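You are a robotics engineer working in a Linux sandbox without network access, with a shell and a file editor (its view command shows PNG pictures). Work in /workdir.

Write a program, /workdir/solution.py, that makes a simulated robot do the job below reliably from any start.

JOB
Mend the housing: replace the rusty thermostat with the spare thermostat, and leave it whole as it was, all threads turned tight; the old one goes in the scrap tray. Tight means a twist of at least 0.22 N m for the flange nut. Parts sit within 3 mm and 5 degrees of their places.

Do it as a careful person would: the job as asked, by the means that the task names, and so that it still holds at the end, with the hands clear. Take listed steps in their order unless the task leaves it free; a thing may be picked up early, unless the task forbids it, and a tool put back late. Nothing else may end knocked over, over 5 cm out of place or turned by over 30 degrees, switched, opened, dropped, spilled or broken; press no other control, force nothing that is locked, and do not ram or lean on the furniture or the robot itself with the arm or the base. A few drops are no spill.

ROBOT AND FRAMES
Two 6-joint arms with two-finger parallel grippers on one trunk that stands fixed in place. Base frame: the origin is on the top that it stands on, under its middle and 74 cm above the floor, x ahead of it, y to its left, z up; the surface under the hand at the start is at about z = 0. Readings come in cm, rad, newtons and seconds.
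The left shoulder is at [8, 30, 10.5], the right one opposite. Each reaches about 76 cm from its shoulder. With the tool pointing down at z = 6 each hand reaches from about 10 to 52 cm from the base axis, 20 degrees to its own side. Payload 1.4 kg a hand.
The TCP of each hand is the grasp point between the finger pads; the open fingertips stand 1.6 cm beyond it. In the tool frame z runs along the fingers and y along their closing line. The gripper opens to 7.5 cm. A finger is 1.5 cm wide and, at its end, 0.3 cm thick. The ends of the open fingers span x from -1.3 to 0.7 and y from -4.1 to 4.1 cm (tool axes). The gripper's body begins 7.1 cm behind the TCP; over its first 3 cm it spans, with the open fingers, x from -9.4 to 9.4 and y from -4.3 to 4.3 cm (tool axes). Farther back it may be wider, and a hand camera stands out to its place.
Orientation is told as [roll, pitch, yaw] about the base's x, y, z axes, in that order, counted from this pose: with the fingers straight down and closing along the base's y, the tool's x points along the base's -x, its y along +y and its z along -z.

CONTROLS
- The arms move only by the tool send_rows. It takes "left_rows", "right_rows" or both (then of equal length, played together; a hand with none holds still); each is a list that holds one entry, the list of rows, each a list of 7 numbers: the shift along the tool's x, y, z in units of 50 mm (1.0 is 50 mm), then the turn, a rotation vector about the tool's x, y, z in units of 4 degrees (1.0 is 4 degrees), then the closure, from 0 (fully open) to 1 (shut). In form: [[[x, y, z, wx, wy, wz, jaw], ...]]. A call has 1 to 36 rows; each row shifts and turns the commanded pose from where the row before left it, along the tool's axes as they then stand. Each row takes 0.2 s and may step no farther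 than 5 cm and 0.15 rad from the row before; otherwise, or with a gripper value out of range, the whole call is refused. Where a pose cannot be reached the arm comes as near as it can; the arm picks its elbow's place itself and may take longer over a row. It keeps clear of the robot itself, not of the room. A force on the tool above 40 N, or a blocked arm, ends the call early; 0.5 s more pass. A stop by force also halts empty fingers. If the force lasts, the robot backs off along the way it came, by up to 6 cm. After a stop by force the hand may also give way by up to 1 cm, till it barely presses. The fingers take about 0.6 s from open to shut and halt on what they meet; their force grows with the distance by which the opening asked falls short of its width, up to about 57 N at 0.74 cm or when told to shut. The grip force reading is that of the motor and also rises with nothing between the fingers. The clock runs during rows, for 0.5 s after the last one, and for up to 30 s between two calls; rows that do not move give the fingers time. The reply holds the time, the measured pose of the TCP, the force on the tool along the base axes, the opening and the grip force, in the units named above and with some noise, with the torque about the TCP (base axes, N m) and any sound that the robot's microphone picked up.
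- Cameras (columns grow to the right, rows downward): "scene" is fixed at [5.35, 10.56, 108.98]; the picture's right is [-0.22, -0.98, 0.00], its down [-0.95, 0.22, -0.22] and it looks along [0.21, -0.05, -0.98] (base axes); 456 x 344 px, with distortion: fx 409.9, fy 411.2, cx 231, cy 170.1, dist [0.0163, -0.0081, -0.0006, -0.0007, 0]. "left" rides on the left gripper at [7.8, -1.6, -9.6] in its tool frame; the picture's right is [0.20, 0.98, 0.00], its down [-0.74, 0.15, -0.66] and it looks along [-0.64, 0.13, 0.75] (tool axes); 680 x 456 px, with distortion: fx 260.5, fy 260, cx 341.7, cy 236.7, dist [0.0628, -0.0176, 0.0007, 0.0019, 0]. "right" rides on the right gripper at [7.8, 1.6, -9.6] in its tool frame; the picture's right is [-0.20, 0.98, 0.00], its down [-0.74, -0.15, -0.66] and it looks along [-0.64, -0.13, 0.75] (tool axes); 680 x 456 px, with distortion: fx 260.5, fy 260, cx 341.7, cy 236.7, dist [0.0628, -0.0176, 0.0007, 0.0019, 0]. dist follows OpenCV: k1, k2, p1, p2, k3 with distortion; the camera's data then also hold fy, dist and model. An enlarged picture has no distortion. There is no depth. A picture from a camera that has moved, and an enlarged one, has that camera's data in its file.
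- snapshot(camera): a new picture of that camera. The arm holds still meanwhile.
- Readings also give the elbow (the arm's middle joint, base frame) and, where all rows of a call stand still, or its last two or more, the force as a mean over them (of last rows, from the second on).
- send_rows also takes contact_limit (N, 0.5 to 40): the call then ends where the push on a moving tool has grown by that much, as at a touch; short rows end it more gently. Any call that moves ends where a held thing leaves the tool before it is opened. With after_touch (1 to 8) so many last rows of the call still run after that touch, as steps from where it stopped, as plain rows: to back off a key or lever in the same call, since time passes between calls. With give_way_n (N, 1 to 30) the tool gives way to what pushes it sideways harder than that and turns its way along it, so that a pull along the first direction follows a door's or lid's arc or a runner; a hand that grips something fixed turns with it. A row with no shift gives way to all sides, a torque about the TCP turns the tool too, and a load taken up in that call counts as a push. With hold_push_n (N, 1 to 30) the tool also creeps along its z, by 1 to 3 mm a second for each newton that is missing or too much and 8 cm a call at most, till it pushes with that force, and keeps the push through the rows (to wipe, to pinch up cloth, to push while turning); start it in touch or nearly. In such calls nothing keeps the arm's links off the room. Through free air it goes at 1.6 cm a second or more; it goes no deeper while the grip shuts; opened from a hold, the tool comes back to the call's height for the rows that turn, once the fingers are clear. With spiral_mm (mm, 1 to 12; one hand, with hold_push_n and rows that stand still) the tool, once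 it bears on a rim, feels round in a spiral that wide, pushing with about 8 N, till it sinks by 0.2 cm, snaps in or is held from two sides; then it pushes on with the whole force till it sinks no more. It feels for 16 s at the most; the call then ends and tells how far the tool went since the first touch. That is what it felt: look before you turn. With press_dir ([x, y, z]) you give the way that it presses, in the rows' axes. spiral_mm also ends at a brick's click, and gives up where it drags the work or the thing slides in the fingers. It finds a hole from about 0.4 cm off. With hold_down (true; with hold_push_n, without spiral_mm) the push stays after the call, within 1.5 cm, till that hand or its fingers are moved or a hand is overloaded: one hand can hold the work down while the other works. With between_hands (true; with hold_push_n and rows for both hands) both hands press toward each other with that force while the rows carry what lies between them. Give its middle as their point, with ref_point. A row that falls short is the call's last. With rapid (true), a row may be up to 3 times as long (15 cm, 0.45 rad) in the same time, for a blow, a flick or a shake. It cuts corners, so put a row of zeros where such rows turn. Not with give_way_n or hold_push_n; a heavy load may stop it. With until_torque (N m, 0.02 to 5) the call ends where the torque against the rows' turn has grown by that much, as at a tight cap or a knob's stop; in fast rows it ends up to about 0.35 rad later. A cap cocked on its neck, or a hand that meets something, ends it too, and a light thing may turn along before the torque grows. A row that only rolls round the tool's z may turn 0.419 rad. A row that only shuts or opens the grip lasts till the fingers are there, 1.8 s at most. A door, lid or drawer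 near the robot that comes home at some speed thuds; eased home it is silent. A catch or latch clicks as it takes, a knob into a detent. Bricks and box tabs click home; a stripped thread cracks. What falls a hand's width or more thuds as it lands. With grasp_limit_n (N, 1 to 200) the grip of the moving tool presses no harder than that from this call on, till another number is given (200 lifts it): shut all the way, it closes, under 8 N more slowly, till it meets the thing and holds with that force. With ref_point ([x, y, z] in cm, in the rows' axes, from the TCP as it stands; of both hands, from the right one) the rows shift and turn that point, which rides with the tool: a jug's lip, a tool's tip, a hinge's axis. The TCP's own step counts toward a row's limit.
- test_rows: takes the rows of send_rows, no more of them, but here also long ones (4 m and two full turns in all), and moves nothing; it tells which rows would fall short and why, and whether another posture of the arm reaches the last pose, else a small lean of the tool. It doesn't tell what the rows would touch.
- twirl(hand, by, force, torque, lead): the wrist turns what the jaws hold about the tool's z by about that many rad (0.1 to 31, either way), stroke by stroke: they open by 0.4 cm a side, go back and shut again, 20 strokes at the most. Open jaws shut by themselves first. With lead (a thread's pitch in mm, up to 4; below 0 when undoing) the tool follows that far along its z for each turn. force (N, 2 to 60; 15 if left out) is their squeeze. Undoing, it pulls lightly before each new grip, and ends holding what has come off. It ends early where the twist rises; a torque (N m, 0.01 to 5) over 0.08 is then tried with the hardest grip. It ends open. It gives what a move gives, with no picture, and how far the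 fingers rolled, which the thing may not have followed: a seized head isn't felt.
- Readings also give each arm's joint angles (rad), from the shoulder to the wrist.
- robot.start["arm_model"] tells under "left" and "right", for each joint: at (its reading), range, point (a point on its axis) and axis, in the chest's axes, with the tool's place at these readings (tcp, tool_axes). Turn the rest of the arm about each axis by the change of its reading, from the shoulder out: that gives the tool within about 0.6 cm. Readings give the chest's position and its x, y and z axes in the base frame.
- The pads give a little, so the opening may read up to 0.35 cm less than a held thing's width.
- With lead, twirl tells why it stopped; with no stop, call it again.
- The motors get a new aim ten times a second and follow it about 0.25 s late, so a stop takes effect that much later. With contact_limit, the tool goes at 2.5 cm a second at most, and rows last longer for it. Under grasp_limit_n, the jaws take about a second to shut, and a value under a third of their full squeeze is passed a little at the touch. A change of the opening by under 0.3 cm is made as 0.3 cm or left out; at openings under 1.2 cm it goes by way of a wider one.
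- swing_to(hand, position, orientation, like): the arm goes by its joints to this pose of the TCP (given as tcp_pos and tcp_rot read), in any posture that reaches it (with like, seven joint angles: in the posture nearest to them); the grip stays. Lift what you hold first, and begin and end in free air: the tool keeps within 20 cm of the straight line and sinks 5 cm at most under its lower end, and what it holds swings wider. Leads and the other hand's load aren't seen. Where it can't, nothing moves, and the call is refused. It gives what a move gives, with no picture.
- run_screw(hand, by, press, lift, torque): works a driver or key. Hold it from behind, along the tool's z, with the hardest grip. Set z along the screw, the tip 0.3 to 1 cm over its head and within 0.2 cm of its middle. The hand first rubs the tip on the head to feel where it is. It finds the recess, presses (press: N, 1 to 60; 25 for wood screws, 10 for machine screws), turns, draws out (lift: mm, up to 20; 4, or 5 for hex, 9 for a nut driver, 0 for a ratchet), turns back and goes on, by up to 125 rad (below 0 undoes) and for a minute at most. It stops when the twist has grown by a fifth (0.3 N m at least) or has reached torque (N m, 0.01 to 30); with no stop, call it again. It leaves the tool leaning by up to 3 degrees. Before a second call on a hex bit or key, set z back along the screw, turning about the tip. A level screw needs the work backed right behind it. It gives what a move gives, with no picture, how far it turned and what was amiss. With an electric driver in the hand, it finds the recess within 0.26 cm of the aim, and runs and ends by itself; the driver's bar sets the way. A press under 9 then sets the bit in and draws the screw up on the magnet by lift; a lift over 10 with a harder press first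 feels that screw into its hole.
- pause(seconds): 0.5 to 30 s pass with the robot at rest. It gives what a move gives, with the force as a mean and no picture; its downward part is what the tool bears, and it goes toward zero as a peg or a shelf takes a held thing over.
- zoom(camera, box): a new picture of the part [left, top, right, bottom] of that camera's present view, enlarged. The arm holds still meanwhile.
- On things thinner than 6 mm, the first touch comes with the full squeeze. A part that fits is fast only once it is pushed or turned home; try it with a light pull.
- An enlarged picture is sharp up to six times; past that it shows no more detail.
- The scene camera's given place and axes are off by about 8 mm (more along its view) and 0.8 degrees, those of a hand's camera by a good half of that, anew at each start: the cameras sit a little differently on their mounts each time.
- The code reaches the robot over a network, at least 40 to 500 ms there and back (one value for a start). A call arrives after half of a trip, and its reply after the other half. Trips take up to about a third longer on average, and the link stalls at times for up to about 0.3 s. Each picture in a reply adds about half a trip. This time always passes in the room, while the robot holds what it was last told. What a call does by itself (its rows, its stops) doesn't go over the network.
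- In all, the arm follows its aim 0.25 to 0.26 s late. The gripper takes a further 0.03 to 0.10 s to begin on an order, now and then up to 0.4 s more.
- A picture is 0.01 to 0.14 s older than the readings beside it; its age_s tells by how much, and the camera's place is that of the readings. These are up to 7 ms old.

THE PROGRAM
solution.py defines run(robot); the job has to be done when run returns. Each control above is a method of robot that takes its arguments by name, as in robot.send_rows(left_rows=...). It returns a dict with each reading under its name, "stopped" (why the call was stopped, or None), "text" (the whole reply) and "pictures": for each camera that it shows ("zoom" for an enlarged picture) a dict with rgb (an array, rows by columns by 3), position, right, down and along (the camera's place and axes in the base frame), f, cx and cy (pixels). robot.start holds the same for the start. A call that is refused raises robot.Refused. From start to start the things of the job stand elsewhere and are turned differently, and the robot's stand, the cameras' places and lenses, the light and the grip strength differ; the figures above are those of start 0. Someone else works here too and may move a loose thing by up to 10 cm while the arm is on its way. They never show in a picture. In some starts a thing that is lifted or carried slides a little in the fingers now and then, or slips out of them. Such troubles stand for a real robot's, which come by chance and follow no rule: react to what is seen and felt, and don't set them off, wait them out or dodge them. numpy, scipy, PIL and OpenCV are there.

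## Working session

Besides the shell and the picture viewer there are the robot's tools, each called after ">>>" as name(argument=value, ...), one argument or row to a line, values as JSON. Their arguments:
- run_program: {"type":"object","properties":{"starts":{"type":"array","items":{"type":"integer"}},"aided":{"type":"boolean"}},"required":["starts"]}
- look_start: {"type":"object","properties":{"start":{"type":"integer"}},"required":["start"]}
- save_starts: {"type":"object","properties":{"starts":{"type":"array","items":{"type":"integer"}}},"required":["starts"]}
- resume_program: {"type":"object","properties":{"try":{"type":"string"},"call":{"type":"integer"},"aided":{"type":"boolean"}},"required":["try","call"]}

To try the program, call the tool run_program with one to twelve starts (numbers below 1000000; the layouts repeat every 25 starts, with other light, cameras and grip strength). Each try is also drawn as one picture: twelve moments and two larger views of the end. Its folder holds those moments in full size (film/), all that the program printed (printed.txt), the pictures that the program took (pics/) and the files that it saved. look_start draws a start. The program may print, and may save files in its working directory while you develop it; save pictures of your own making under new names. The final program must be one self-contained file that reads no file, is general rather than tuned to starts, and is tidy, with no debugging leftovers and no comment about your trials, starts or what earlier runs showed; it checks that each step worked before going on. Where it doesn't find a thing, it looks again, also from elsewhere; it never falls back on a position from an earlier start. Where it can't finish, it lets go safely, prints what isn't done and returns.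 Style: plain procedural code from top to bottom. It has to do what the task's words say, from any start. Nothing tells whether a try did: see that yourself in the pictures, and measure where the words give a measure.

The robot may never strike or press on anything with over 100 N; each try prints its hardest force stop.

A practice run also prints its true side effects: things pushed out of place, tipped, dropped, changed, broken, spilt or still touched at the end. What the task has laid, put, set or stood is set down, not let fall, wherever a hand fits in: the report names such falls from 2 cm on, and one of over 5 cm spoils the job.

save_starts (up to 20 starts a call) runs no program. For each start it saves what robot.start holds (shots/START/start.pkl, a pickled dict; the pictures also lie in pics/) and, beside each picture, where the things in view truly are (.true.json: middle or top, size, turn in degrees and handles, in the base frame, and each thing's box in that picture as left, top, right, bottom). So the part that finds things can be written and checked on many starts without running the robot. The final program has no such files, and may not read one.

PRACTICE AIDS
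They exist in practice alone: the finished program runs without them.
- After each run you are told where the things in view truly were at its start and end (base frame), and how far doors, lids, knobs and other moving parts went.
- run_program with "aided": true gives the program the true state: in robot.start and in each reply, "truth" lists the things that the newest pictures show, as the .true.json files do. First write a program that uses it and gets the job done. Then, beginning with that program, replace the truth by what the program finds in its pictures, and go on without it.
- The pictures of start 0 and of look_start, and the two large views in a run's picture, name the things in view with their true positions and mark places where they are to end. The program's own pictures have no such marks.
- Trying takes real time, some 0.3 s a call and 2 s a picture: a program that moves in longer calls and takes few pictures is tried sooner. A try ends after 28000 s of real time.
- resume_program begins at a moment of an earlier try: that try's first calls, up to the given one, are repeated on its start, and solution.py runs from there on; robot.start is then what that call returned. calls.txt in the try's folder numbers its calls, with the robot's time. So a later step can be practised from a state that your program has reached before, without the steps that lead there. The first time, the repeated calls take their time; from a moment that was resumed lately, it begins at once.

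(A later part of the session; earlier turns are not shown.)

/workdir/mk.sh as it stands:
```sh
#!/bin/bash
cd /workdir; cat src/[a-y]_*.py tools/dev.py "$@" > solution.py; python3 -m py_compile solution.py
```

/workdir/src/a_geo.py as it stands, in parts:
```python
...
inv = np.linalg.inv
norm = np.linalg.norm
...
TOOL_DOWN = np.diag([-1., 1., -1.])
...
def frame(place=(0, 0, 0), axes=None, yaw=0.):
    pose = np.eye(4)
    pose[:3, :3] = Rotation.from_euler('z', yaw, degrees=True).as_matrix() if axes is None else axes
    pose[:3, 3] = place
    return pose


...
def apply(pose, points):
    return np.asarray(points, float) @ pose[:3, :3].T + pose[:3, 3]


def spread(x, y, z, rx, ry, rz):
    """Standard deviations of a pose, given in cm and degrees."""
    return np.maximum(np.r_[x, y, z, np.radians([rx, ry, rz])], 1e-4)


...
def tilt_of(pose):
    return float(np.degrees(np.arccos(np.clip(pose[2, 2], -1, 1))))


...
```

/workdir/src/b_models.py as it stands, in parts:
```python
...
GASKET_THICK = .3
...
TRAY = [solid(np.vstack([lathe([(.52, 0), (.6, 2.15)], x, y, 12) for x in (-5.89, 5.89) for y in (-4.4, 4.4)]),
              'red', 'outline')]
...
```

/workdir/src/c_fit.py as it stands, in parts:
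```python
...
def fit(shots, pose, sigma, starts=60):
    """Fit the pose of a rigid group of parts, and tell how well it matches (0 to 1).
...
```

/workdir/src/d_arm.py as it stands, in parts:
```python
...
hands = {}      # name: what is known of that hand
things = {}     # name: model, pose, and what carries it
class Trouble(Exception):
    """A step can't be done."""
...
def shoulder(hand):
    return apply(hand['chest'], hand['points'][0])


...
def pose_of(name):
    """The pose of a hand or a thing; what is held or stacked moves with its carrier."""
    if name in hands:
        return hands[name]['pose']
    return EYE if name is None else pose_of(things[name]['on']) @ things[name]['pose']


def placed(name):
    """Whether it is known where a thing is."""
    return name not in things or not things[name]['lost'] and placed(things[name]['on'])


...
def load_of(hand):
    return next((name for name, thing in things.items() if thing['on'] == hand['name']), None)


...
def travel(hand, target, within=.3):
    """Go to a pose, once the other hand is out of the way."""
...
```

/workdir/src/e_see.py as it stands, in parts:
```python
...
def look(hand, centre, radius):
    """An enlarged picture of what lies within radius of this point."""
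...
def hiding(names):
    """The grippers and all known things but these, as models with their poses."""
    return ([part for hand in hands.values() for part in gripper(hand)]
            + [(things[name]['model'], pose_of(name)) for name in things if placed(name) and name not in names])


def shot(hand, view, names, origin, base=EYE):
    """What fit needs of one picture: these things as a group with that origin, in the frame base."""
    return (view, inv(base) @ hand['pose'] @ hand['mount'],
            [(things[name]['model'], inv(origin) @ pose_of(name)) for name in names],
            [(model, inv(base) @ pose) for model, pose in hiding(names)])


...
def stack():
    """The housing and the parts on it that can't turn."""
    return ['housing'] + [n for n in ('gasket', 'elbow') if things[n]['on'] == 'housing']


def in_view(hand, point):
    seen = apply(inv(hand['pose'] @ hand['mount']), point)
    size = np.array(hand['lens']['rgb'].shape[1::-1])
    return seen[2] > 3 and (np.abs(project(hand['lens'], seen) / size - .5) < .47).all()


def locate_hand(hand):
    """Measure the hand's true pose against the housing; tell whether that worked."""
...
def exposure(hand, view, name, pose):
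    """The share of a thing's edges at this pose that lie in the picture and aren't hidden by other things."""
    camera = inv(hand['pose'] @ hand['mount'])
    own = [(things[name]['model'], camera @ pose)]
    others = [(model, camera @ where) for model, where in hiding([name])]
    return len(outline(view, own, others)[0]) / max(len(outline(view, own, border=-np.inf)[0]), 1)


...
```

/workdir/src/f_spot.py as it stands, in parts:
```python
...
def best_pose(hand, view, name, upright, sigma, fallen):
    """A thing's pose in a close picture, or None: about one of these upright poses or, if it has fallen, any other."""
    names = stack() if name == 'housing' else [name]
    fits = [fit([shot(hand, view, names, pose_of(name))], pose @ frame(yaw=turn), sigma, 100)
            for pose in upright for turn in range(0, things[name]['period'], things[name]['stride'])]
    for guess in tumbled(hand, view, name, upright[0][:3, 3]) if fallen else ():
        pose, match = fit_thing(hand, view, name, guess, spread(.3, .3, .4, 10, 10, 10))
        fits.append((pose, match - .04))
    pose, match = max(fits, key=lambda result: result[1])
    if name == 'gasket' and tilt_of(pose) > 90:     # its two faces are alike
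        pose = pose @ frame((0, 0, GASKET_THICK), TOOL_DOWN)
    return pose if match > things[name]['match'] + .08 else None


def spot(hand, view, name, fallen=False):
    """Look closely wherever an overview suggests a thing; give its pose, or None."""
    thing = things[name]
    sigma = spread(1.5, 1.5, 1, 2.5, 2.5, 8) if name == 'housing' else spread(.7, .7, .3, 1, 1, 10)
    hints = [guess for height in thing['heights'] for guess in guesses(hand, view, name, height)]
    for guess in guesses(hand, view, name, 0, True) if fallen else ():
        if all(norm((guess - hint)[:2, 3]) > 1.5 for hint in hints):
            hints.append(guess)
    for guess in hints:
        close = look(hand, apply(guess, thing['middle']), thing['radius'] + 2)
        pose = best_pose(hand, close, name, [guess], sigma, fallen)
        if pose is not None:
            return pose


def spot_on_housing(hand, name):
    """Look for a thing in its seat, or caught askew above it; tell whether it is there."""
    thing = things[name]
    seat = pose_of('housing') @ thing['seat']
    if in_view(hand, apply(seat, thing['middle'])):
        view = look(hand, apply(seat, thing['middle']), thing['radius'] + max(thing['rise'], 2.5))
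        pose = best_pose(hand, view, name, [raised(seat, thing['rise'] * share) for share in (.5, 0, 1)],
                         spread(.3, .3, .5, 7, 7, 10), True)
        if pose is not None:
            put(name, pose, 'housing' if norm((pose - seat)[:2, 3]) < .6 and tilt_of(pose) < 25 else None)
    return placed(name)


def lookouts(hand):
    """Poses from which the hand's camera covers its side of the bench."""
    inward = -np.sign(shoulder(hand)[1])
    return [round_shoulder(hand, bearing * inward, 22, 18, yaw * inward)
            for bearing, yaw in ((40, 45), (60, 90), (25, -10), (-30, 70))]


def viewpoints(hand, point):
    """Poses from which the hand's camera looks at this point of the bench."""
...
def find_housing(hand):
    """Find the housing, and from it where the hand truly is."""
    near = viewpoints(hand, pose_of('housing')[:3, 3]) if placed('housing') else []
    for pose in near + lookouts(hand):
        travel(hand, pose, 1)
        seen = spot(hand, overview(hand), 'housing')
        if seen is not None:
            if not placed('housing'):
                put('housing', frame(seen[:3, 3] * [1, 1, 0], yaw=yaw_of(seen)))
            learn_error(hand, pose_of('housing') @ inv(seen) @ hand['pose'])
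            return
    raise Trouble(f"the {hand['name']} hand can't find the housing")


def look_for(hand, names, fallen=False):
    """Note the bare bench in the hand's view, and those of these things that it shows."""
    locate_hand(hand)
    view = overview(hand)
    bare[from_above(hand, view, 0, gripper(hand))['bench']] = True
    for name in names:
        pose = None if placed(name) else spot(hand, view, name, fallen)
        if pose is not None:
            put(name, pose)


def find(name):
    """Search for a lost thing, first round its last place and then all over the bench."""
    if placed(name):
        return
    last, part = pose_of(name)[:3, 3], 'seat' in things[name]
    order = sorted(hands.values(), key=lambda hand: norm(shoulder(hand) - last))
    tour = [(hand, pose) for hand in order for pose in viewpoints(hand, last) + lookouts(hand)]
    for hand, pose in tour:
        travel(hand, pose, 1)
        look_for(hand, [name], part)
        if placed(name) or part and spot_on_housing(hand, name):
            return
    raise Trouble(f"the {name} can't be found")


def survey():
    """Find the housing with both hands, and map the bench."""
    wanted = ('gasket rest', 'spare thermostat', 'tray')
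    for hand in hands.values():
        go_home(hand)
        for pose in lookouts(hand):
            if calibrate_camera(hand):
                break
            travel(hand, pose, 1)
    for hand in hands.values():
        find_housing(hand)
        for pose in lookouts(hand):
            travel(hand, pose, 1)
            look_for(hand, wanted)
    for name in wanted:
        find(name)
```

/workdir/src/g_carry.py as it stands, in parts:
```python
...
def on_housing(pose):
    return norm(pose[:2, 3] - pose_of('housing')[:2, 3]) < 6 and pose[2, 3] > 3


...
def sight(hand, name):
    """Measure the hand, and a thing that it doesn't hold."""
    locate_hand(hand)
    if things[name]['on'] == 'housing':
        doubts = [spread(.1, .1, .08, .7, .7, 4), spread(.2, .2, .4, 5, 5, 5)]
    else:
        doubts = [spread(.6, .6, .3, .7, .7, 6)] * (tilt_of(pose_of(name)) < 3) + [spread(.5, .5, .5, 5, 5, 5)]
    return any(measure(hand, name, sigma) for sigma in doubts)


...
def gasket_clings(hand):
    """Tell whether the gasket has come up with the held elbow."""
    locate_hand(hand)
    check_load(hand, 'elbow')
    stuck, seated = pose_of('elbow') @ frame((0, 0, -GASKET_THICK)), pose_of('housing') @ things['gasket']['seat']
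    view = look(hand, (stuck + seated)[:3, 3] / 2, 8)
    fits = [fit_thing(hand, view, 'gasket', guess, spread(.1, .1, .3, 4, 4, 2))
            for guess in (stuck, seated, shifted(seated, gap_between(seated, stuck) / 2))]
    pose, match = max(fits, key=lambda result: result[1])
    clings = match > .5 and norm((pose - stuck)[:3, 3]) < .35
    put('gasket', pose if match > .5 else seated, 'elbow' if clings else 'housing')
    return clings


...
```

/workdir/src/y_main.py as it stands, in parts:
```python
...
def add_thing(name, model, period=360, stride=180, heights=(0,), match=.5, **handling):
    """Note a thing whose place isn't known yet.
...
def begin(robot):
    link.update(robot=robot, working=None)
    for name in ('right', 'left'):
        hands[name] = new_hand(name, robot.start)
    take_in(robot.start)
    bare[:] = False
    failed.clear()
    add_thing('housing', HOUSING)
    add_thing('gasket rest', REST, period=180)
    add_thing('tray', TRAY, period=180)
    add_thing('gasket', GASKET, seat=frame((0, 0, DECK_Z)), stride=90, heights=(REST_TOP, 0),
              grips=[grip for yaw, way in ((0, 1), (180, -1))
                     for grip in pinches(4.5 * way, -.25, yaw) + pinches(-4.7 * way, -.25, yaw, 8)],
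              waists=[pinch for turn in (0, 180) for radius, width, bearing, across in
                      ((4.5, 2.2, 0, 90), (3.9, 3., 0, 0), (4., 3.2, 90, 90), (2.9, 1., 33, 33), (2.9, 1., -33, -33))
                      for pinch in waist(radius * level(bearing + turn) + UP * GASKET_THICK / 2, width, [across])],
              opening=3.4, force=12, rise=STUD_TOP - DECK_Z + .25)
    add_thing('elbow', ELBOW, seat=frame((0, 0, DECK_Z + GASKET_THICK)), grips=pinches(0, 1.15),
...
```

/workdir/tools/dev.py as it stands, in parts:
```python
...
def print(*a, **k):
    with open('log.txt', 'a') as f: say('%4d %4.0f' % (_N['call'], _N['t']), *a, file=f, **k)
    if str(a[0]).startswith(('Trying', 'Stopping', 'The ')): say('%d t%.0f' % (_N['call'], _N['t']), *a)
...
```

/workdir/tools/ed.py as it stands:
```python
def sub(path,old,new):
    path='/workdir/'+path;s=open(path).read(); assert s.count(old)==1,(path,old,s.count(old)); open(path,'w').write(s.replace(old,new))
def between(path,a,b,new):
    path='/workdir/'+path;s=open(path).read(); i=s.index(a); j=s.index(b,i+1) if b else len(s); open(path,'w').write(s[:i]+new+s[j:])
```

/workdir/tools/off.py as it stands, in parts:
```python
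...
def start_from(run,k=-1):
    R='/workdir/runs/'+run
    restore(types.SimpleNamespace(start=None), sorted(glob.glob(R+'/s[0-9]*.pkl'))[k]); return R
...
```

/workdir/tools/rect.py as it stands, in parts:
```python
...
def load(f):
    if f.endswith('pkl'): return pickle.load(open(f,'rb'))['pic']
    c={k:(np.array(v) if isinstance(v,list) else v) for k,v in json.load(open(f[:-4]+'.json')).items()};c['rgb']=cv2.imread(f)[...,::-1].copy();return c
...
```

```bash
cd /workdir && python3 - <<'E'
exec(open('/workdir/tools/ed.py').read())
sub('src/e_see.py','''    """The share of a thing's edges at this pose that lie in the picture and aren't hidden by other things."""''',
'''    """The share of a thing's edges at this pose that lie in the picture, clear of the grippers and standing things."""''')
sub('src/e_see.py',"for model, where in hiding([name])]\n    return len","for model, where in hiding([name, load_of(hand)])]\n    return len")
between('src/f_spot.py',"    pose, match = max(fits, key=lambda result: result[1])\n    if name == 'gasket'","def spot(hand",
'''    poses = [pose for pose, match in sorted(fits, key=lambda result: -result[1]) if match > thing['match'] + .08]
    for pose in poses:
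        if exposure(hand, view, name, pose) > (.3 if fallen else .55):
            flipped = name == 'gasket' and tilt_of(pose) > 90       # its two faces are alike
            return pose @ frame((0, 0, GASKET_THICK), TOOL_DOWN) if flipped else pose
    if poses and not fallen and not placed(name):
        thing['pose'] = poses[0]        # a glimpse, for the search to come back to


''')
sub('src/f_spot.py',"""    names = stack() if name == 'housing' else [name]
    fits = [fit([shot(hand, view, names, pose_of(name))], pose @ frame(yaw=turn), sigma, 100)
            for pose in upright for turn in range(0, things[name]['period'], things[name]['stride'])]""",
"""    thing, names = things[name], stack() if name == 'housing' else [name]
    fits = [fit([shot(hand, view, names, pose_of(name))], pose @ frame(yaw=turn), sigma, 100)
            for pose in upright for turn in range(0, thing['period'], thing['stride'])]""")
between('src/f_spot.py',"def find(name):","def survey():",
'''def find(name):
    """Search for a lost thing, first round its last place and then all over the bench."""
    if placed(name):
        return
    part = 'seat' in things[name]
    for _ in range(2):
        last = pose_of(name)
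        order = sorted(hands.values(), key=lambda hand: norm(shoulder(hand) - last[:3, 3]))
        for hand in order:
            for pose in viewpoints(hand, last[:3, 3]) + lookouts(hand):
                travel(hand, pose, 1)
                locate_hand(hand)
                if part and on_housing(last):
                    spot_on_housing(hand, name)
                look_for(hand, [name], part)
                if part and not on_housing(last):
                    spot_on_housing(hand, name)
                if placed(name):
                    return
    raise Trouble(f"the {name} can't be found")


''')
sub('src/f_spot.py','''    """Note the bare bench in the hand's view, and those of these things that it shows."""
    locate_hand(hand)
''','''    """Note the bare bench in the hand's view, and those of these things that it shows."""
''')
sub('src/f_spot.py','''            travel(hand, pose, 1)
            look_for(hand, wanted)''','''            travel(hand, pose, 1)
            locate_hand(hand)
            look_for(hand, wanted)''')
sub('src/f_spot.py','''    """Look for a thing in its seat, or caught askew above it; tell whether it is there."""''','''    """Look for a lost thing in its seat, or caught askew above it."""''')
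sub('src/f_spot.py',"    if in_view(hand, apply(seat, thing['middle'])):","    if not placed(name) and in_view(hand, apply(seat, thing['middle'])):")
sub('src/f_spot.py'," and tilt_of(pose) < 25 else None)\n    return placed(name)\n"," and tilt_of(pose) < 25 else None)\n")
sub('src/y_main.py',"add_thing('tray', TRAY, period=180)","add_thing('tray', TRAY, period=180, stride=90, match=.6)")
sub('src/g_carry.py','''    else:
        doubts = [spread(.6, .6, .3, .7, .7, 6)] * (tilt_of(pose_of(name)) < 3) + [spread(.5, .5, .5, 5, 5, 5)]
''','''    else:
        doubts = [spread(.6, .6, .3, .7, .7, 6)] * (tilt_of(pose_of(name)) < 3 or 'seat' not in things[name])
        doubts += [spread(.5, .5, .5, 5, 5, 5)] * ('seat' in things[name])
''')
E
./mk.sh; grep -h "meas tray" runs/034_*/log.txt runs/025_*/log.txt | awk '{print $5,$7}' | sort | tr '\n' ' '; echo; grep -h "meas gasket rest" runs/034_*/log.txt runs/025_*/log.txt | awk '{print $6,$8}' | sort | tr '\n' ' '
cd /tmp/w; cat > ex3.py <<'E'
exec(open('/workdir/tools/off.py').read())
for run in sorted(glob.glob('/workdir/runs/034_*')+glob.glob('/workdir/runs/025_*')):
    R=start_from(os.path.basename(run),1); out=[]
    def fake(hand,box):
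        L=hand['lens']; s=L['rgb'].shape[1]/(box[2]-box[0])
        return dict(f=L['f']*s,cx=(L['cx']-box[0])*s,cy=(L['cy']-box[1])*s,rgb=L['rgb'])
    enlarge=fake
    for n in ('tray','gasket rest'):
        hand=min(hands.values(),key=lambda h:norm(shoulder(h)-pose_of(n)[:3,3])); keep=hand['pose']; e=[]
        for pose in lookouts(hand)+viewpoints(hand,pose_of(n)[:3,3]):
            hand['pose']=pose; c=apply(pose_of(n),things[n]['middle'])
            e.append(exposure(hand,look(hand,c,things[n]['radius']+2),n,pose_of(n)) if apply(inv(pose@hand['mount']),c)[2]>3 else 0)
        hand['pose']=keep; out.append(np.array(e))
    print(run[-3:],*out)
E
python3 ex3.py
```

```text
False m0.31 True m0.54 True m0.58 True m0.76 True m0.85 True m0.88 True m0.88 True m0.89 True m0.89 True m0.89 True m0.90 True m0.90 True m0.91 True m0.91 True m0.91 True m0.91 True m0.91 True m0.91 True m0.92 True m0.92 True m0.93 True m0.93 True m0.94 True m0.95 True m0.95 True m0.96 
False m0.00 False m0.00 False m0.00 False m0.00 False m0.00 False m0.00 True m0.72 True m0.73 True m0.74 True m0.78 True m0.79 True m0.81 True m0.81 True m0.81 True m0.82 True m0.83 True m0.83 True m0.84 True m0.84 True m0.84 True m0.85 True m0.85 True m0.86 True m0.86 True m0.88 True m0.90 True m0.92 125 [0.9  0.48 1.   0.73 1.   0.95 0.96] [1.   0.   1.   0.94 1.   1.   1.  ]
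126 [1.   0.45 0.96 0.51 1.   0.92 0.91] [0.6  0.   1.   0.93 1.   1.   1.  ]
127 [1.   0.43 0.97 0.56 1.   0.91 0.91] [0.83 0.   1.   1.   1.   1.   1.  ]
128 [0.99 0.44 1.   0.66 1.   0.89 0.9 ] [0.07 0.   1.   1.   1.   1.   1.  ]
129 [1.   0.7  1.   0.45 1.   0.89 0.92] [0.24 0.   1.   1.   1.   1.   1.  ]
130 [1.   0.46 1.   0.56 1.   0.91 0.9 ] [0.56 0.   1.   0.9  1.   1.   1.  ]
131 [1.   0.2  1.   0.87 0.99 0.9  0.91] [0.86 0.   1.   1.   1.   1.   0.95]
132 [0.76 0.27 0.96 0.62 1.   0.92 0.93] [0.04 0.   1.   0.92 0.96 1.   1.  ]
133 [0.86 0.13 1.   0.66 1.   0.92 0.91] [0.95 0.   1.   0.91 1.   1.   0.99]
134 [1.   0.65 0.96 0.53 1.   0.92 0.91] [0.41 0.   1.   1.   1.   1.   1.  ]
135 [0.93 1.   0.   0.46 1.   0.9  0.95] [0. 0. 1. 1. 1. 1. 1.]
136 [0.94 0.37 1.   0.66 1.   0.92 0.93] [0.76 0.   1.   0.91 1.   1.   1.  ]
137 [1.   0.56 1.   0.68 1.   0.91 0.9 ] [0.72 0.   1.   1.   1.   1.   0.99]
138 [1.   0.32 0.87 0.7  1.   0.93 0.94] [0.   0.   1.   1.   0.95 1.   1.  ]
139 [1.   0.45 0.96 0.57 1.   0.91 0.93] [0.91 0.   1.   1.   1.   1.   0.93]
140 [0.54 0.   0.81 1.   1.   0.89 0.82] [1.   0.31 1.   0.49 1.   1.   0.99]
141 [1.   0.91 0.98 0.28 1.   0.85 0.86] [0. 0. 1. 1. 1. 1. 1.]
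142 [0.62 0.83 0.   0.57 0.96 0.93 0.98] [0.16 0.   1.   1.   1.   1.   1.  ]
143 [0.44 0.   0.94 1.   1.   0.91 0.91] [1.   0.37 1.   0.48 1.   1.   0.87]
144 [0.97 0.25 1.   0.66 1.   0.89 0.9 ] [1.   0.   1.   0.84 1.   1.   0.95]
145 [0.82 1.   0.   0.47 1.   0.91 0.94] [0.03 0.   1.   1.   1.   1.   1.  ]
146 [0.93 0.3  1.   0.67 1.   0.91 0.93] [0.95 0.   1.   1.   1.   1.   1.  ]
147 [0.82 0.   0.89 1.   1.   0.89 0.91] [1.   0.64 1.   0.71 1.   1.   0.94]
148 [0.6  0.2  0.81 0.68 0.87 0.93 0.92] [0.19 0.   1.   0.88 0.99 1.   0.98]
```

```bash
cd /workdir && for r in runs/034_*; do echo -n "${r: -3}: "; grep "twist_at_rest\|PERSIST\|STEP refit\|STEP secure" $r/log.txt | awk '/twist_at_rest/{printf "%.3f(w%s) ",$4,$NF} /PERSIST/{printf "[again %s] ",$5} /STEP/{printf "| "}'; echo; done; grep -c STOP runs/034_*/log.txt | tr '\n' ' '; grep -h "STOP\|SOUND" runs/034_*/log.txt | cut -c10-90 | sed 's/[0-9.]\+/N/g' | sort | uniq -c
```

```text
137: | 0.262(w1.2) 0.272(w1.2) 0.270(w1.2) 0.294(w1.2) 0.316(w1.2) 0.330(w1.2) 0.350(w1.2) | 0.288(w1.2) 0.274(w1.2) 0.288(w1.2) 0.304(w1.2) 0.332(w1.2) 0.360(w1.2) | 
138: | 0.264(w1.2) 0.268(w1.2) 0.312(w1.2) 0.310(w1.2) 0.294(w1.2) 0.326(w1.2) 0.346(w1.2) | 0.186(w1.2) 0.232(w1.2) 0.260(w1.2) 0.318(w1.2) 0.302(w1.2) 0.338(w1.2) 0.362(w1.22) | 
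139: | 0.246(w1.19) 0.254(w1.19) 0.296(w1.19) 0.280(w1.22) 0.302(w1.22) 0.330(w1.22) 0.350(w1.22) | 0.216(w1.19) 0.194(w1.19) 0.254(w1.19) 0.264(w1.19) 0.294(w1.19) 0.294(w1.22) 0.336(w1.22) 0.356(w1.22) | 
140: | 0.202(w1.2) 0.276(w1.2) 0.276(w1.2) 0.296(w1.2) 0.326(w1.2) 0.324(w1.22) 0.330(w1.22) 0.382(w1.22) | 0.194(w1.2) 0.262(w1.2) 0.298(w1.2) 0.306(w1.2) 0.312(w1.2) 0.334(w1.2) 0.356(w1.2) | 
141: | 0.248(w1.18) 0.258(w1.18) 0.284(w1.18) 0.296(w1.22) 0.302(w1.22) 0.328(w1.22) 0.318(w1.22) 0.340(w1.22) 0.340(w1.22) 0.376(w1.22) | 0.202(w1.18) 0.242(w1.22) 0.252(w1.22) 0.294(w1.22) 0.274(w1.22) 0.360(w1.22) | 
142: 
143: | 0.314(w1.22) 0.300(w1.22) 0.326(w1.22) 0.372(w1.22) | 0.298(w1.2) 0.280(w1.2) 0.314(w1.22) 0.336(w1.22) 0.346(w1.22) | 
144: | 0.310(w1.22) 0.310(w1.22) 0.320(w1.22) 0.352(w1.22) | 0.184(w1.19) 0.280(w1.19) 0.272(w1.19) 0.310(w1.19) 0.314(w1.22) 0.328(w1.22) 0.354(w1.22) | 
145: | 0.216(w1.2) 0.264(w1.2) 0.274(w1.2) 0.290(w1.22) 0.296(w1.22) 0.310(w1.22) 0.326(w1.22) 0.330(w1.22) 0.332(w1.22) 0.364(w1.22) | 0.222(w1.2) 0.262(w1.2) 0.280(w1.2) 0.290(w1.22) 0.294(w1.22) 0.308(w1.22) 0.328(w1.22) 0.348(w1.22) | 
146: | 0.254(w1.19) 0.272(w1.19) 0.302(w1.19) 0.312(w1.22) 0.326(w1.22) 0.334(w1.22) 0.340(w1.22) 0.344(w1.22) | 0.254(w1.19) 0.268(w1.19) 0.270(w1.19) 0.302(w1.22) 0.324(w1.22) 0.340(w1.22) 0.392(w1.22) | 
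147: | 0.274(w1.22) 0.264(w1.22) 0.290(w1.22) 0.314(w1.22) 0.316(w1.22) 0.348(w1.22) | 0.242(w1.18) 0.246(w1.18) 0.266(w1.18) 0.274(w1.22) 0.300(w1.22) 0.326(w1.22) 0.338(w1.22) 0.374(w1.22) | 
148: | 0.190(w1.2) 0.302(w1.2) 0.318(w1.2) 0.298(w1.2) 0.326(w1.2) 0.326(w1.2) 0.352(w1.2) | 0.260(w1.2) 0.282(w1.2) 0.270(w1.2) 0.286(w1.2) 0.326(w1.2) 0.314(w1.2) 0.338(w1.23) 0.376(w1.23) | 
runs/034_start137/log.txt:2 runs/034_start138/log.txt:2 runs/034_start139/log.txt:2 runs/034_start140/log.txt:3 runs/034_start141/log.txt:2 runs/034_start142/log.txt:0 runs/034_start143/log.txt:2 runs/034_start144/log.txt:2 runs/034_start145/log.txt:3 runs/034_start146/log.txt:2 runs/034_start147/log.txt:2 runs/034_start148/log.txt:2       1  STOP stopped in row N (left hand): the held thing left the tool; the commanded p
      3  STOP stopped in row N (left hand): the torque grew by the amount asked; the com
      1  STOP stopped in row N (right hand): the force on the tool passed its limit at N
     19  STOP stopped in row N (right hand): the torque grew by the amount asked; the co
```

```bash
cd /workdir && for r in runs/034_*; do echo -n "${r: -3}: "; awk '/STEP bring \(.(old|spare)/{on=1} /STEP bring \(.gasket/{on=0} on&&/meas (old|spare) thermostat True/{print}' $r/log.txt | sed 's/.*m[01]\.[0-9]* //' | python3 -c "
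import sys,re,numpy as np
a=[[float(x) for x in re.findall(r'-?\d+\.\d*',l)][:6] for l in sys.stdin]; a=np.array(a); print('n',len(a),'max shift %.2f'%np.linalg.norm(a[:,:3],axis=1).max(),'tilts',np.sort(np.linalg.norm(a[:,3:5],axis=1))[-3:].round(1))"; done; awk '$1>=600 && $1<=640' runs/034_start140/log.txt | grep -v "loc \|CHECK" | cut -c1-170 | head -30
```

```text
137: n 18 max shift 0.23 tilts [0.4 0.6 0.7]
138: n 23 max shift 0.17 tilts [0.7 0.7 0.8]
139: n 21 max shift 0.47 tilts [0.6 0.8 1.5]
140: n 16 max shift 0.54 tilts [0.8 0.9 3.5]
141: n 17 max shift 0.16 tilts [0.5 0.6 1.2]
142: 143: n 31 max shift 0.70 tilts [2.2 2.9 8.6]
144: n 17 max shift 0.20 tilts [0.6 0.6 0.8]
145: n 23 max shift 0.20 tilts [0.5 0.5 0.6]
146: n 22 max shift 0.18 tilts [0.4 0.4 1.4]
147: n 17 max shift 0.19 tilts [0.6 0.7 0.7]
148: n 41 max shift 0.57 tilts [0.8 0.9 3. ]
 601  825   meas gasket True f176 m0.78 [ 0.02 -0.01 -0.11] [-0.3  0.8 -0.4] -> [ 0.04 -0.06  6.51] yaw 179.3 tilt 0.0
 601  825 plan elbow left tool [-15.47   7.42   3.08] yaw 0.5 tilt 9.3 goal [34.26 -2.55  6.9 ] -3 True 0.1s
 605  836 travel l [-16.74   7.39  11.16] yaw 0.7 tilt 9.2 F [ 1.2 -4.9  2. ] T [ 0.15 -0.06  0.06] w 6.42
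 607  836   meas elbow True f179 m0.76 [ 0.12 -0.08 -0.21] [ 0.1 -0.4  0.1] -> [-15.09   7.35   0.02] yaw 0.6 tilt 0.0
 609  840 move l [-15.63   7.31   4.34] yaw 0.8 tilt 9.8 F [ 0.9 -0.4  0.8] T [ 0.06  0.   -0.02] w 6.42
 611  840   meas elbow True f182 m0.72 [-0.04 -0.    0.1 ] [-0.2  0.2 -0. ] -> [-15.13   7.35   0.12] yaw 0.6 tilt 0.0
 613  843 move l [-15.39   7.35   2.98] yaw 0.5 tilt 9.6 F [ 1.5 -4.1 -0.2] T [ 0.04  0.06 -0.03] w 6.42
 615  843   meas elbow True f185 m0.74 [-0.03  0.01  0.01] [-0.1  0.1  0. ] -> [-15.16   7.36   0.13] yaw 0.6 tilt 0.0
 616  844 move l [-15.37   7.3    2.98] yaw 0.6 tilt 9.4 F [-0.9 -0.5 -0.2] T [0.   0.05 0.04] w 6.42
 619  848 move l [-15.29   7.24   4.01] yaw 0.8 tilt 9.4 F [-1.6  2.9 -2.2] T [-0.07 -0.01 -0.01] w 5.33
 620  848   meas elbow True f186 m0.86 [ 0.04 -0.08  0.03] [-0.3 -0.   0.3] -> [-15.08   7.26   1.2 ] yaw 1.0 tilt 0.0
 620  848 pick l [-15.29   7.27   4.04] yaw 0.8 tilt 9.4 F [-1.6  2.9 -2.2] T [-0.07 -0.01 -0.01] w 5.33
 620  848 plan elbow left tool [-15.29   7.27   4.04] yaw 0.8 tilt 9.4 goal [34.26 -2.55  6.9 ] -3 True 0.0s
 621  851 STOP stopped in row 5 (left hand): the held thing left the tool; the commanded pose is now the measured one []
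 621  851 Trying again: the left hand was stopped: stopped in row 5 (left hand): the held thing left the tool; the commanded pose is now the measured one
 625  857 travel l [-17.01  10.37  17.25] yaw -58.3 tilt 0.4 F [ 0.  -1.1  1.2] T [0.   0.01 0.02] w 2.0
 628  857 spot elbow f189-214 (array([19.18,  5.44,  0.1 ]), -1, 'tilt', 0)
 628  857 plan elbow left tool [-15.71   7.25   2.95] yaw 1.5 tilt 9.8 goal [34.26 -2.55  6.9 ] -3 True 0.1s
 632  871 travel l [-17.11   7.15  11.09] yaw 1.7 tilt 9.9 F [-0.6  0.7  1. ] T [ 0.    0.04 -0.01] w 6.37
 634  871   meas elbow True f217 m0.79 [ 0.01 -0.07 -0.06] [0. 0. 0.] -> [-15.43   7.19   0.04] yaw 1.6 tilt 0.2
 636  876 move l [-15.96   7.18   4.42] yaw 1.5 tilt 9.5 F [-1.1  1.1 -1.5] T [-0.03 -0.09  0.05] w 6.37
 638  876   meas elbow True f220 m0.74 [-0.08  0.06  0.12] [-0.1  0.3 -0. ] -> [-15.52   7.25   0.15] yaw 1.6 tilt 0.5
 640  878 move l [-15.75   7.27   2.98] yaw 1.5 tilt 9.5 F [-0.4  0.1  0.4] T [-0.02 -0.01 -0.03] w 6.37Traceback (most recent call last):
  File "<string>", line 3, in <module>
    a=[[float(x) for x in re.findall(r'-?\d+\.\d*',l)][:6] for l in sys.stdin]; a=np.array(a); print('n',len(a),'max shift %.2f'%np.linalg.norm(a[:,:3],axis=1).max(),'tilts',np.sort(np.linalg.norm(a[:,3:5],axis=1))[-3:].round(1))
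                                                                                                                                                ~^^^^^^
IndexError: too many indices for array: array is 1-dimensional, but 2 were indexed
```

```bash
cd /workdir && cat > x1.py <<'E'
RESUME='/workdir/runs/034_start142/s0431.pkl'; LAST=5
E
./mk.sh x1.py; ls runs/034_start142/s043*; python3 - <<'E'
import pickle
d=pickle.load(open('/workdir/runs/034_start142/s0431.pkl','rb')); print(d['step'], d['things']['gasket'])
E
```

```text
runs/034_start142/s0431.pkl
4 {'pose': array([[ 9.88680914e-01, -8.11597920e-03, -1.49517562e-01,
         4.03952829e-02],
       [ 8.18829028e-03,  1.00001966e+00, -3.78790933e-04,
         6.14319875e-02],
       [ 1.49530742e-01, -8.67789111e-04,  9.88696877e-01,
         8.71926472e+00],
       [ 0.00000000e+00,  0.00000000e+00,  0.00000000e+00,
         1.00000000e+00]]), 'on': 'housing', 'lost': False}
```

>>> resume_program(
  try="034_start142",
  call=431,
)

```text
start 142: the program ran to its end; ended at 847 s after 78 calls; force stops 0; side effects: none; picture: runs/035_start142/film.png
truly, at the start (base frame, cm): spare thermostat middle [20.2, -18.4, 2.5], turned -81.0 degrees; green gasket middle [34.0, -16.0, 6.8], turned -90.0 degrees; outlet elbow middle [35.1, -16.0, 10.9], turned -90.0 degrees; flange nut middle [34.0, -20.3, 8.2], turned -90.0 degrees; gasket rest middle [26.0, -36.0, 0.6], turned -90.0 degrees; leaflet middle [61.0, -24.3, 13.3], turned -97.0 degrees; spanner rest middle [44.7, 8.9, 0.6], turned -62.0 degrees; bench spanner middle [44.7, 8.9, 1.4], turned -62.0 degrees; thermostat holder middle [29.0, 2.0, 1.7], turned -90.0 degrees; scrap tray middle [15.4, 12.6, 1.1], turned -74.0 degrees
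truly, at the end (base frame, cm): spare thermostat middle [20.2, -18.4, 2.5], turned -81.0 degrees; green gasket middle [26.0, -36.0, 1.4], turned -91.0 degrees; outlet elbow middle [19.8, -6.3, 4.0], turned -93.0 degrees; flange nut middle [33.8, 10.0, 0.4], turned 10.0 degrees; flange nut middle [33.4, -30.2, 0.4], turned -34.0 degrees; rusty thermostat middle [15.5, 12.7, 2.9], turned -154.0 degrees; scrap top [15.4, 12.6, 0.4], turned -74.0 degrees; gasket rest middle [26.0, -36.0, 0.6], turned -90.0 degrees; scrap tray middle [15.4, 12.6, 1.1], turned -74.0 degrees; leaflet middle [61.0, -24.3, 13.3], turned -97.0 degrees; spanner rest middle [44.7, 8.9, 0.6], turned -62.0 degrees; bench spanner middle [44.7, 8.9, 1.4], turned -62.0 degrees; thermostat holder middle [29.0, 2.0, 1.7], turned -90.0 degrees
438 t749 Trying again: the gasket isn't where it was
507 t839 The thermostat is replaced and both nuts are tight.
```

```bash
cd /workdir && ls runs/031_start1012/s10* runs/033_start1019/s11* | tr '\n' ' '; grep -n "CHECK\|DROP" runs/031_start1012/log.txt | awk '$2>=1000' | cut -c1-150 | head; grep -n "CHECK\|DROP" runs/033_start1019/log.txt | awk '$2>=1120' | cut -c1-150 | head -8; cat > x1.py <<'E'
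RESUME=[('031_start1012',1032),('033_start1019',1148)]; LAST=9
E
./mk.sh x1.py
```

```text
runs/031_start1012/s1006.pkl runs/031_start1012/s1021.pkl runs/031_start1012/s1032.pkl runs/031_start1012/s1048.pkl runs/031_start1012/s1058.pkl runs/031_start1012/s1079.pkl runs/031_start1012/s1088.pkl runs/033_start1019/s1112.pkl runs/033_start1019/s1136.pkl runs/033_start1019/s1148.pkl runs/033_start1019/s1160.pkl runs/033_start1019/s1171.pkl runs/033_start1019/s1182.pkl runs/033_start1019/s1193.pkl 237:1006 1291 CHECK STEP bring ('elbow',)
239:1006 1291 CHECK pick
254:1021 1307 CHECK insert
255:1022 1310 Trying: DROP elbow [-10.22  -5.48  10.89] yaw -11.2 tilt 0.3
262:1032 1319 CHECK stand_up elbow [-18.    -6.47   4.11] yaw -158.8 tilt 125.1
264:1032 1319 CHECK pick
276:1048 1342 CHECK set_down
282:1058 1352 CHECK stand_up elbow [-19.07  -7.98   4.82] yaw -158.2 tilt 129.8
284:1058 1352 CHECK pick
298:1079 1384 CHECK set_down
247:1011 1390 CHECK insert
248:1012 1393 Trying: DROP elbow [-14.98  -2.19   6.15] yaw -5.2 tilt 0.0
254:1022 1402 CHECK stand_up elbow [-13.84  -3.44   3.28] yaw -1.3 tilt 70.6
256:1022 1402 CHECK pick
271:1043 1439 CHECK set_down
284:1060 1458 CHECK pick
299:1079 1485 CHECK insert
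318:1112 1518 CHECK STEP refit_nut ('left nut',)
```

>>> resume_program(
  try="031_start1012",
  call=1032,
)

```text
start 1012: the program ran to its end; ended at 2412 s after 646 calls; force stops 0; side effects: th old was dropped, not set down; picture: runs/036_start1012/film.png
truly, at the start (base frame, cm): spare thermostat middle [19.6, -6.7, 2.5], turned -113.0 degrees; green gasket middle [34.0, -11.0, 6.8], turned -90.0 degrees; outlet elbow middle [35.1, -11.0, 10.9], turned -90.0 degrees; flange nut middle [34.0, -6.7, 8.2], turned -90.0 degrees; flange nut middle [34.0, -15.3, 8.2], turned -90.0 degrees; scrap top [28.0, 20.3, 0.4], turned -106.0 degrees; gasket rest middle [26.0, -31.0, 0.6], turned -90.0 degrees; scrap tray middle [28.0, 20.3, 1.1], turned -106.0 degrees; spanner rest middle [42.4, 10.3, 0.6], turned -71.0 degrees; bench spanner middle [42.4, 10.3, 1.4], turned -71.0 degrees; thermostat holder middle [29.0, 7.0, 1.7], turned -90.0 degrees; leaflet middle [66.4, -4.7, 13.3], turned -82.0 degrees
truly, at the end (base frame, cm): green gasket middle [33.9, -11.0, 6.8], turned 90.0 degrees; outlet elbow middle [35.0, -11.0, 10.9], turned -90.0 degrees; flange nut middle [34.0, -6.7, 8.2], turned 159.0 degrees; flange nut middle [13.4, -0.2, 0.4], turned -130.0 degrees; rusty thermostat middle [27.9, 20.4, 2.9], turned -27.0 degrees; scrap top [28.0, 20.3, 0.4], turned -106.0 degrees; gasket rest middle [26.0, -31.0, 0.6], turned -90.0 degrees; scrap tray middle [28.0, 20.3, 1.1], turned -106.0 degrees; thermostat holder middle [29.0, 7.0, 1.7], turned -90.0 degrees; spanner rest middle [42.4, 10.3, 0.6], turned -71.0 degrees; bench spanner middle [42.4, 10.3, 1.4], turned -71.0 degrees
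1050 t1343 Trying again: the right hand has no clear way
1079 t1388 Trying again: the right hand has no clear way
1119 t1441 Trying again: the elbow didn't stay where it was put
1146 t1544 Trying again: the right hand has no clear way
1169 t1575 Trying again: the right hand has no clear way
1195 t1622 Trying again: the right hand has no clear way
1245 t1783 Trying again: the right hand has no clear way
1272 t1827 Trying again: the right hand has no clear way
1311 t1879 Trying again: the elbow didn't stay where it was put
1354 t1933 Trying again: the elbow didn't stay where it was put
1676 t2406 The thermostat is replaced and both nuts are tight.
```

```bash
cd /workdir; awk '$1<=1200' runs/036_start1012/log.txt | grep -v "loc \|move \|meas" | cut -c1-210 | head -60
```

```text
1032 1319 CHECK STEP bring ('elbow',)
1032 1319 plan elbow None 0.2s
1032 1319 CHECK stand_up elbow [-18.    -6.47   4.11] yaw -158.8 tilt 125.1
1032 1319 standing right take [-19.35  -4.8    3.57] yaw 134.8 tilt 36.2 ('goal', '[-20.95  -3.57   4.53] yaw 98.4 tilt 56.9', 'tool', '[-19.73  -3.57   6.38] yaw 0.1 tilt 44.0') 0.3s
1032 1319 CHECK pick
1035 1327 travel r [-18.98   0.08  10.39] yaw 128.7 tilt 22.2 F [-0.2  0.8  1.2] T [-0.07  0.    0.  ] w 6.55
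1047 1337 pick r [-19.46  -4.66   4.49] yaw 134.2 tilt 36.2 F [-1.  -0.2 -1.6] T [ 0.03 -0.03 -0.02] w 5.26
1047 1337 standing right take [-19.46  -4.66   4.49] yaw 134.2 tilt 36.2 ('goal', '[-20.97  -3.57   4.55] yaw 98.1 tilt 57.3', 'tool', '[-19.71  -3.56   6.43] yaw 0.1 tilt 44.0') 0.3s
1047 1337 CHECK set_down
1050 1343 Trying again: the right hand has no clear way
1053 1348 travel r [-15.69  -3.32  17.13] yaw 50.6 tilt 0.8 F [ 0.2 -0.6  0.1] T [0.02 0.01 0.04] w 6.05
1057 1348 spot elbow f581-632 (array([ 15.25, -18.94,   4.81]), -158, 'tilt', 130)
1057 1348 plan elbow None 0.3s
1057 1348 CHECK stand_up elbow [-18.94  -7.46   4.81] yaw -158.2 tilt 129.9
1057 1348 standing right take [-20.02  -5.71   4.23] yaw 121.7 tilt 24.0 ('goal', '[-17.01  -1.53   4.77] yaw 157.3 tilt 61.9', 'tool', '[-16.36  -0.39   6.45] yaw 60.1 tilt 44.0') 0.3s
1057 1348 CHECK pick
1061 1370 travel r [-21.78  -3.    11.87] yaw 122.2 tilt 24.3 F [ 0.2 -3.  -2.8] T [0.05 0.03 0.02] w 6.66
1076 1383 pick r [-19.58  -5.75   4.92] yaw 119.5 tilt 23.3 F [ 0.2  0.7 -2.8] T [0.04 0.   0.04] w 5.26
1076 1383 standing right take [-19.58  -5.75   4.92] yaw 119.5 tilt 23.3 ('goal', '[-17.03  -1.54   4.78] yaw 157.3 tilt 62.3', 'tool', '[-16.31  -0.29   6.48] yaw 60.1 tilt 44.0') 0.3s
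1076 1383 CHECK set_down
1079 1388 Trying again: the right hand has no clear way
1082 1393 travel r [-15.04  -3.49  17.05] yaw 49.0 tilt 0.2 F [-0.8 -1.  -0.2] T [-0.04 -0.05  0.  ] w 6.05
1086 1393 spot elbow f641-692 (array([ 15.67, -19.64,   4.81]), -166, 'tilt', 130)
1086 1393 plan elbow None 0.2s
1086 1393 CHECK stand_up elbow [-18.52  -8.15   4.81] yaw -165.8 tilt 129.9
1086 1393 standing right take [-19.22  -6.02   4.08] yaw 114.0 tilt 41.5 ('goal', '[-15.26  -4.53   4.06] yaw -149.9 tilt 47.0', 'tool', '[-15.75  -3.68   6.21] yaw 120.1 tilt 44.0') 0.4s
1086 1393 CHECK pick
1089 1410 travel r [-19.23   0.62  11.9 ] yaw 103.7 tilt 21.9 F [-0.6  0.   0.9] T [-0.03  0.03  0.01] w 6.55
1104 1423 pick r [-19.25  -5.95   4.99] yaw 113.7 tilt 40.9 F [ 0.6 -1.2 -1.1] T [ 0.06 -0.04  0.03] w 5.36
1104 1423 standing right take [-19.25  -5.95   4.99] yaw 113.7 tilt 40.9 ('goal', '[-15.27  -4.56   4.08] yaw -150.0 tilt 47.4', 'tool', '[-15.73  -3.75   6.15] yaw 120.1 tilt 44.0') 0.4s
1104 1423 CHECK set_down
1108 1432 travel r [-15.89  -3.9   11.43] yaw 119.4 tilt 43.6 F [ 1.  -0.9 -1.5] T [-0.05 -0.02  0.03] w 5.36
1116 1439 press_down r [-15.81  -3.78   6.22] yaw 120.2 tilt 43.8 F [-2.2  0.2 -2.1] T [ 0.02 -0.04 -0.06] w 5.36
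1118 1441 let_go r [-15.88  -3.63   8.82] yaw 120.1 tilt 44.4 F [ 0.6 -0.3 -0.5] T [-0.05 -0.06  0.05] w 6.37
1119 1441 Trying again: the elbow didn't stay where it was put
1122 1447 travel r [-14.72  -3.54  17.08] yaw 47.2 tilt 1.3 F [-1.5 -0.8 -0.6] T [0.01 0.01 0.02] w 6.37
1129 1447 spot elbow f704-833 None
1132 1487 travel r [-22.29   0.73  17.22] yaw 15.2 tilt 1.1 F [-0.6 -2.1  0. ] T [-0.01  0.01  0.03] w 6.37
1139 1487 spot elbow f866-995 None
1142 1533 travel r [ -9.81 -10.68  16.99] yaw 79.3 tilt 0.9 F [-0.1  0.8  0.4] T [0.03 0.05 0.  ] w 6.37
1145 1533 spot elbow f1028-1053 (array([ 17.28, -17.56,   4.09]), -48, 'tilt', 125)
1145 1533 plan elbow None 0.3s
1145 1533 CHECK stand_up elbow [-16.91  -6.07   4.09] yaw -47.6 tilt 125.1
1145 1533 standing right take [-16.64 -12.55   3.11] yaw 111.3 tilt 29.1 ('goal', '[-19.08  -2.5    3.17] yaw -54.3 tilt 68.8', 'tool', '[-20.59   1.12   8.42] yaw -29.9 tilt 44.0') 0.4s
1145 1533 CHECK pick
1146 1544 Trying again: the right hand has no clear way
1147 1546 plan elbow None 0.2s
1147 1546 CHECK stand_up elbow [-16.91  -6.07   4.09] yaw -47.6 tilt 125.1
1147 1546 standing right take [-16.64 -12.55   3.11] yaw -68.7 tilt 29.1 ('goal', '[-17.83   3.48   3.17] yaw 125.7 tilt 68.8', 'tool', '[-16.32  -0.15   8.42] yaw -29.9 tilt 44.0') 0.3s
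1147 1546 CHECK pick
1151 1557 travel r [-13.86 -15.53  10.52] yaw -68.7 tilt 29.6 F [ 0.6  0.7 -0.5] T [ 0.05  0.05 -0.03] w 4.18
1166 1570 pick r [-16.57 -12.72   3.96] yaw -68.7 tilt 29.3 F [ 3.8 -0.3 -1.3] T [-0.04  0.06 -0.02] w 2.92
1166 1570 standing right take [-16.57 -12.72   3.96] yaw -68.7 tilt 29.3 ('goal', '[-17.84   1.97   3.17] yaw 125.7 tilt 68.8', 'tool', '[-16.22  -1.69   8.57] yaw -29.9 tilt 44.0') 0.3s
1166 1570 CHECK set_down
1169 1575 Trying again: the right hand has no clear way
1172 1581 travel r [-15.17  -3.66  17.03] yaw 48.1 tilt 1.0 F [-0.1  0.8  0.5] T [-0.04  0.01  0.01] w 3.71
1176 1581 spot elbow f1060-1111 (array([ 17.28, -17.54,   4.14]), -48, 'tilt', 125)
1176 1581 plan elbow None 0.2s
1176 1581 CHECK stand_up elbow [-16.92  -6.05   4.14] yaw -47.8 tilt 125.1
1176 1581 standing right take [-16.67 -12.52   3.15] yaw -69.0 tilt 29.1 ('goal', '[-20.78  -2.92   3.17] yaw -84.4 tilt 68.9', 'tool', '[-20.29   0.98   8.41] yaw 120.1 tilt 44.0') 0.3s
```

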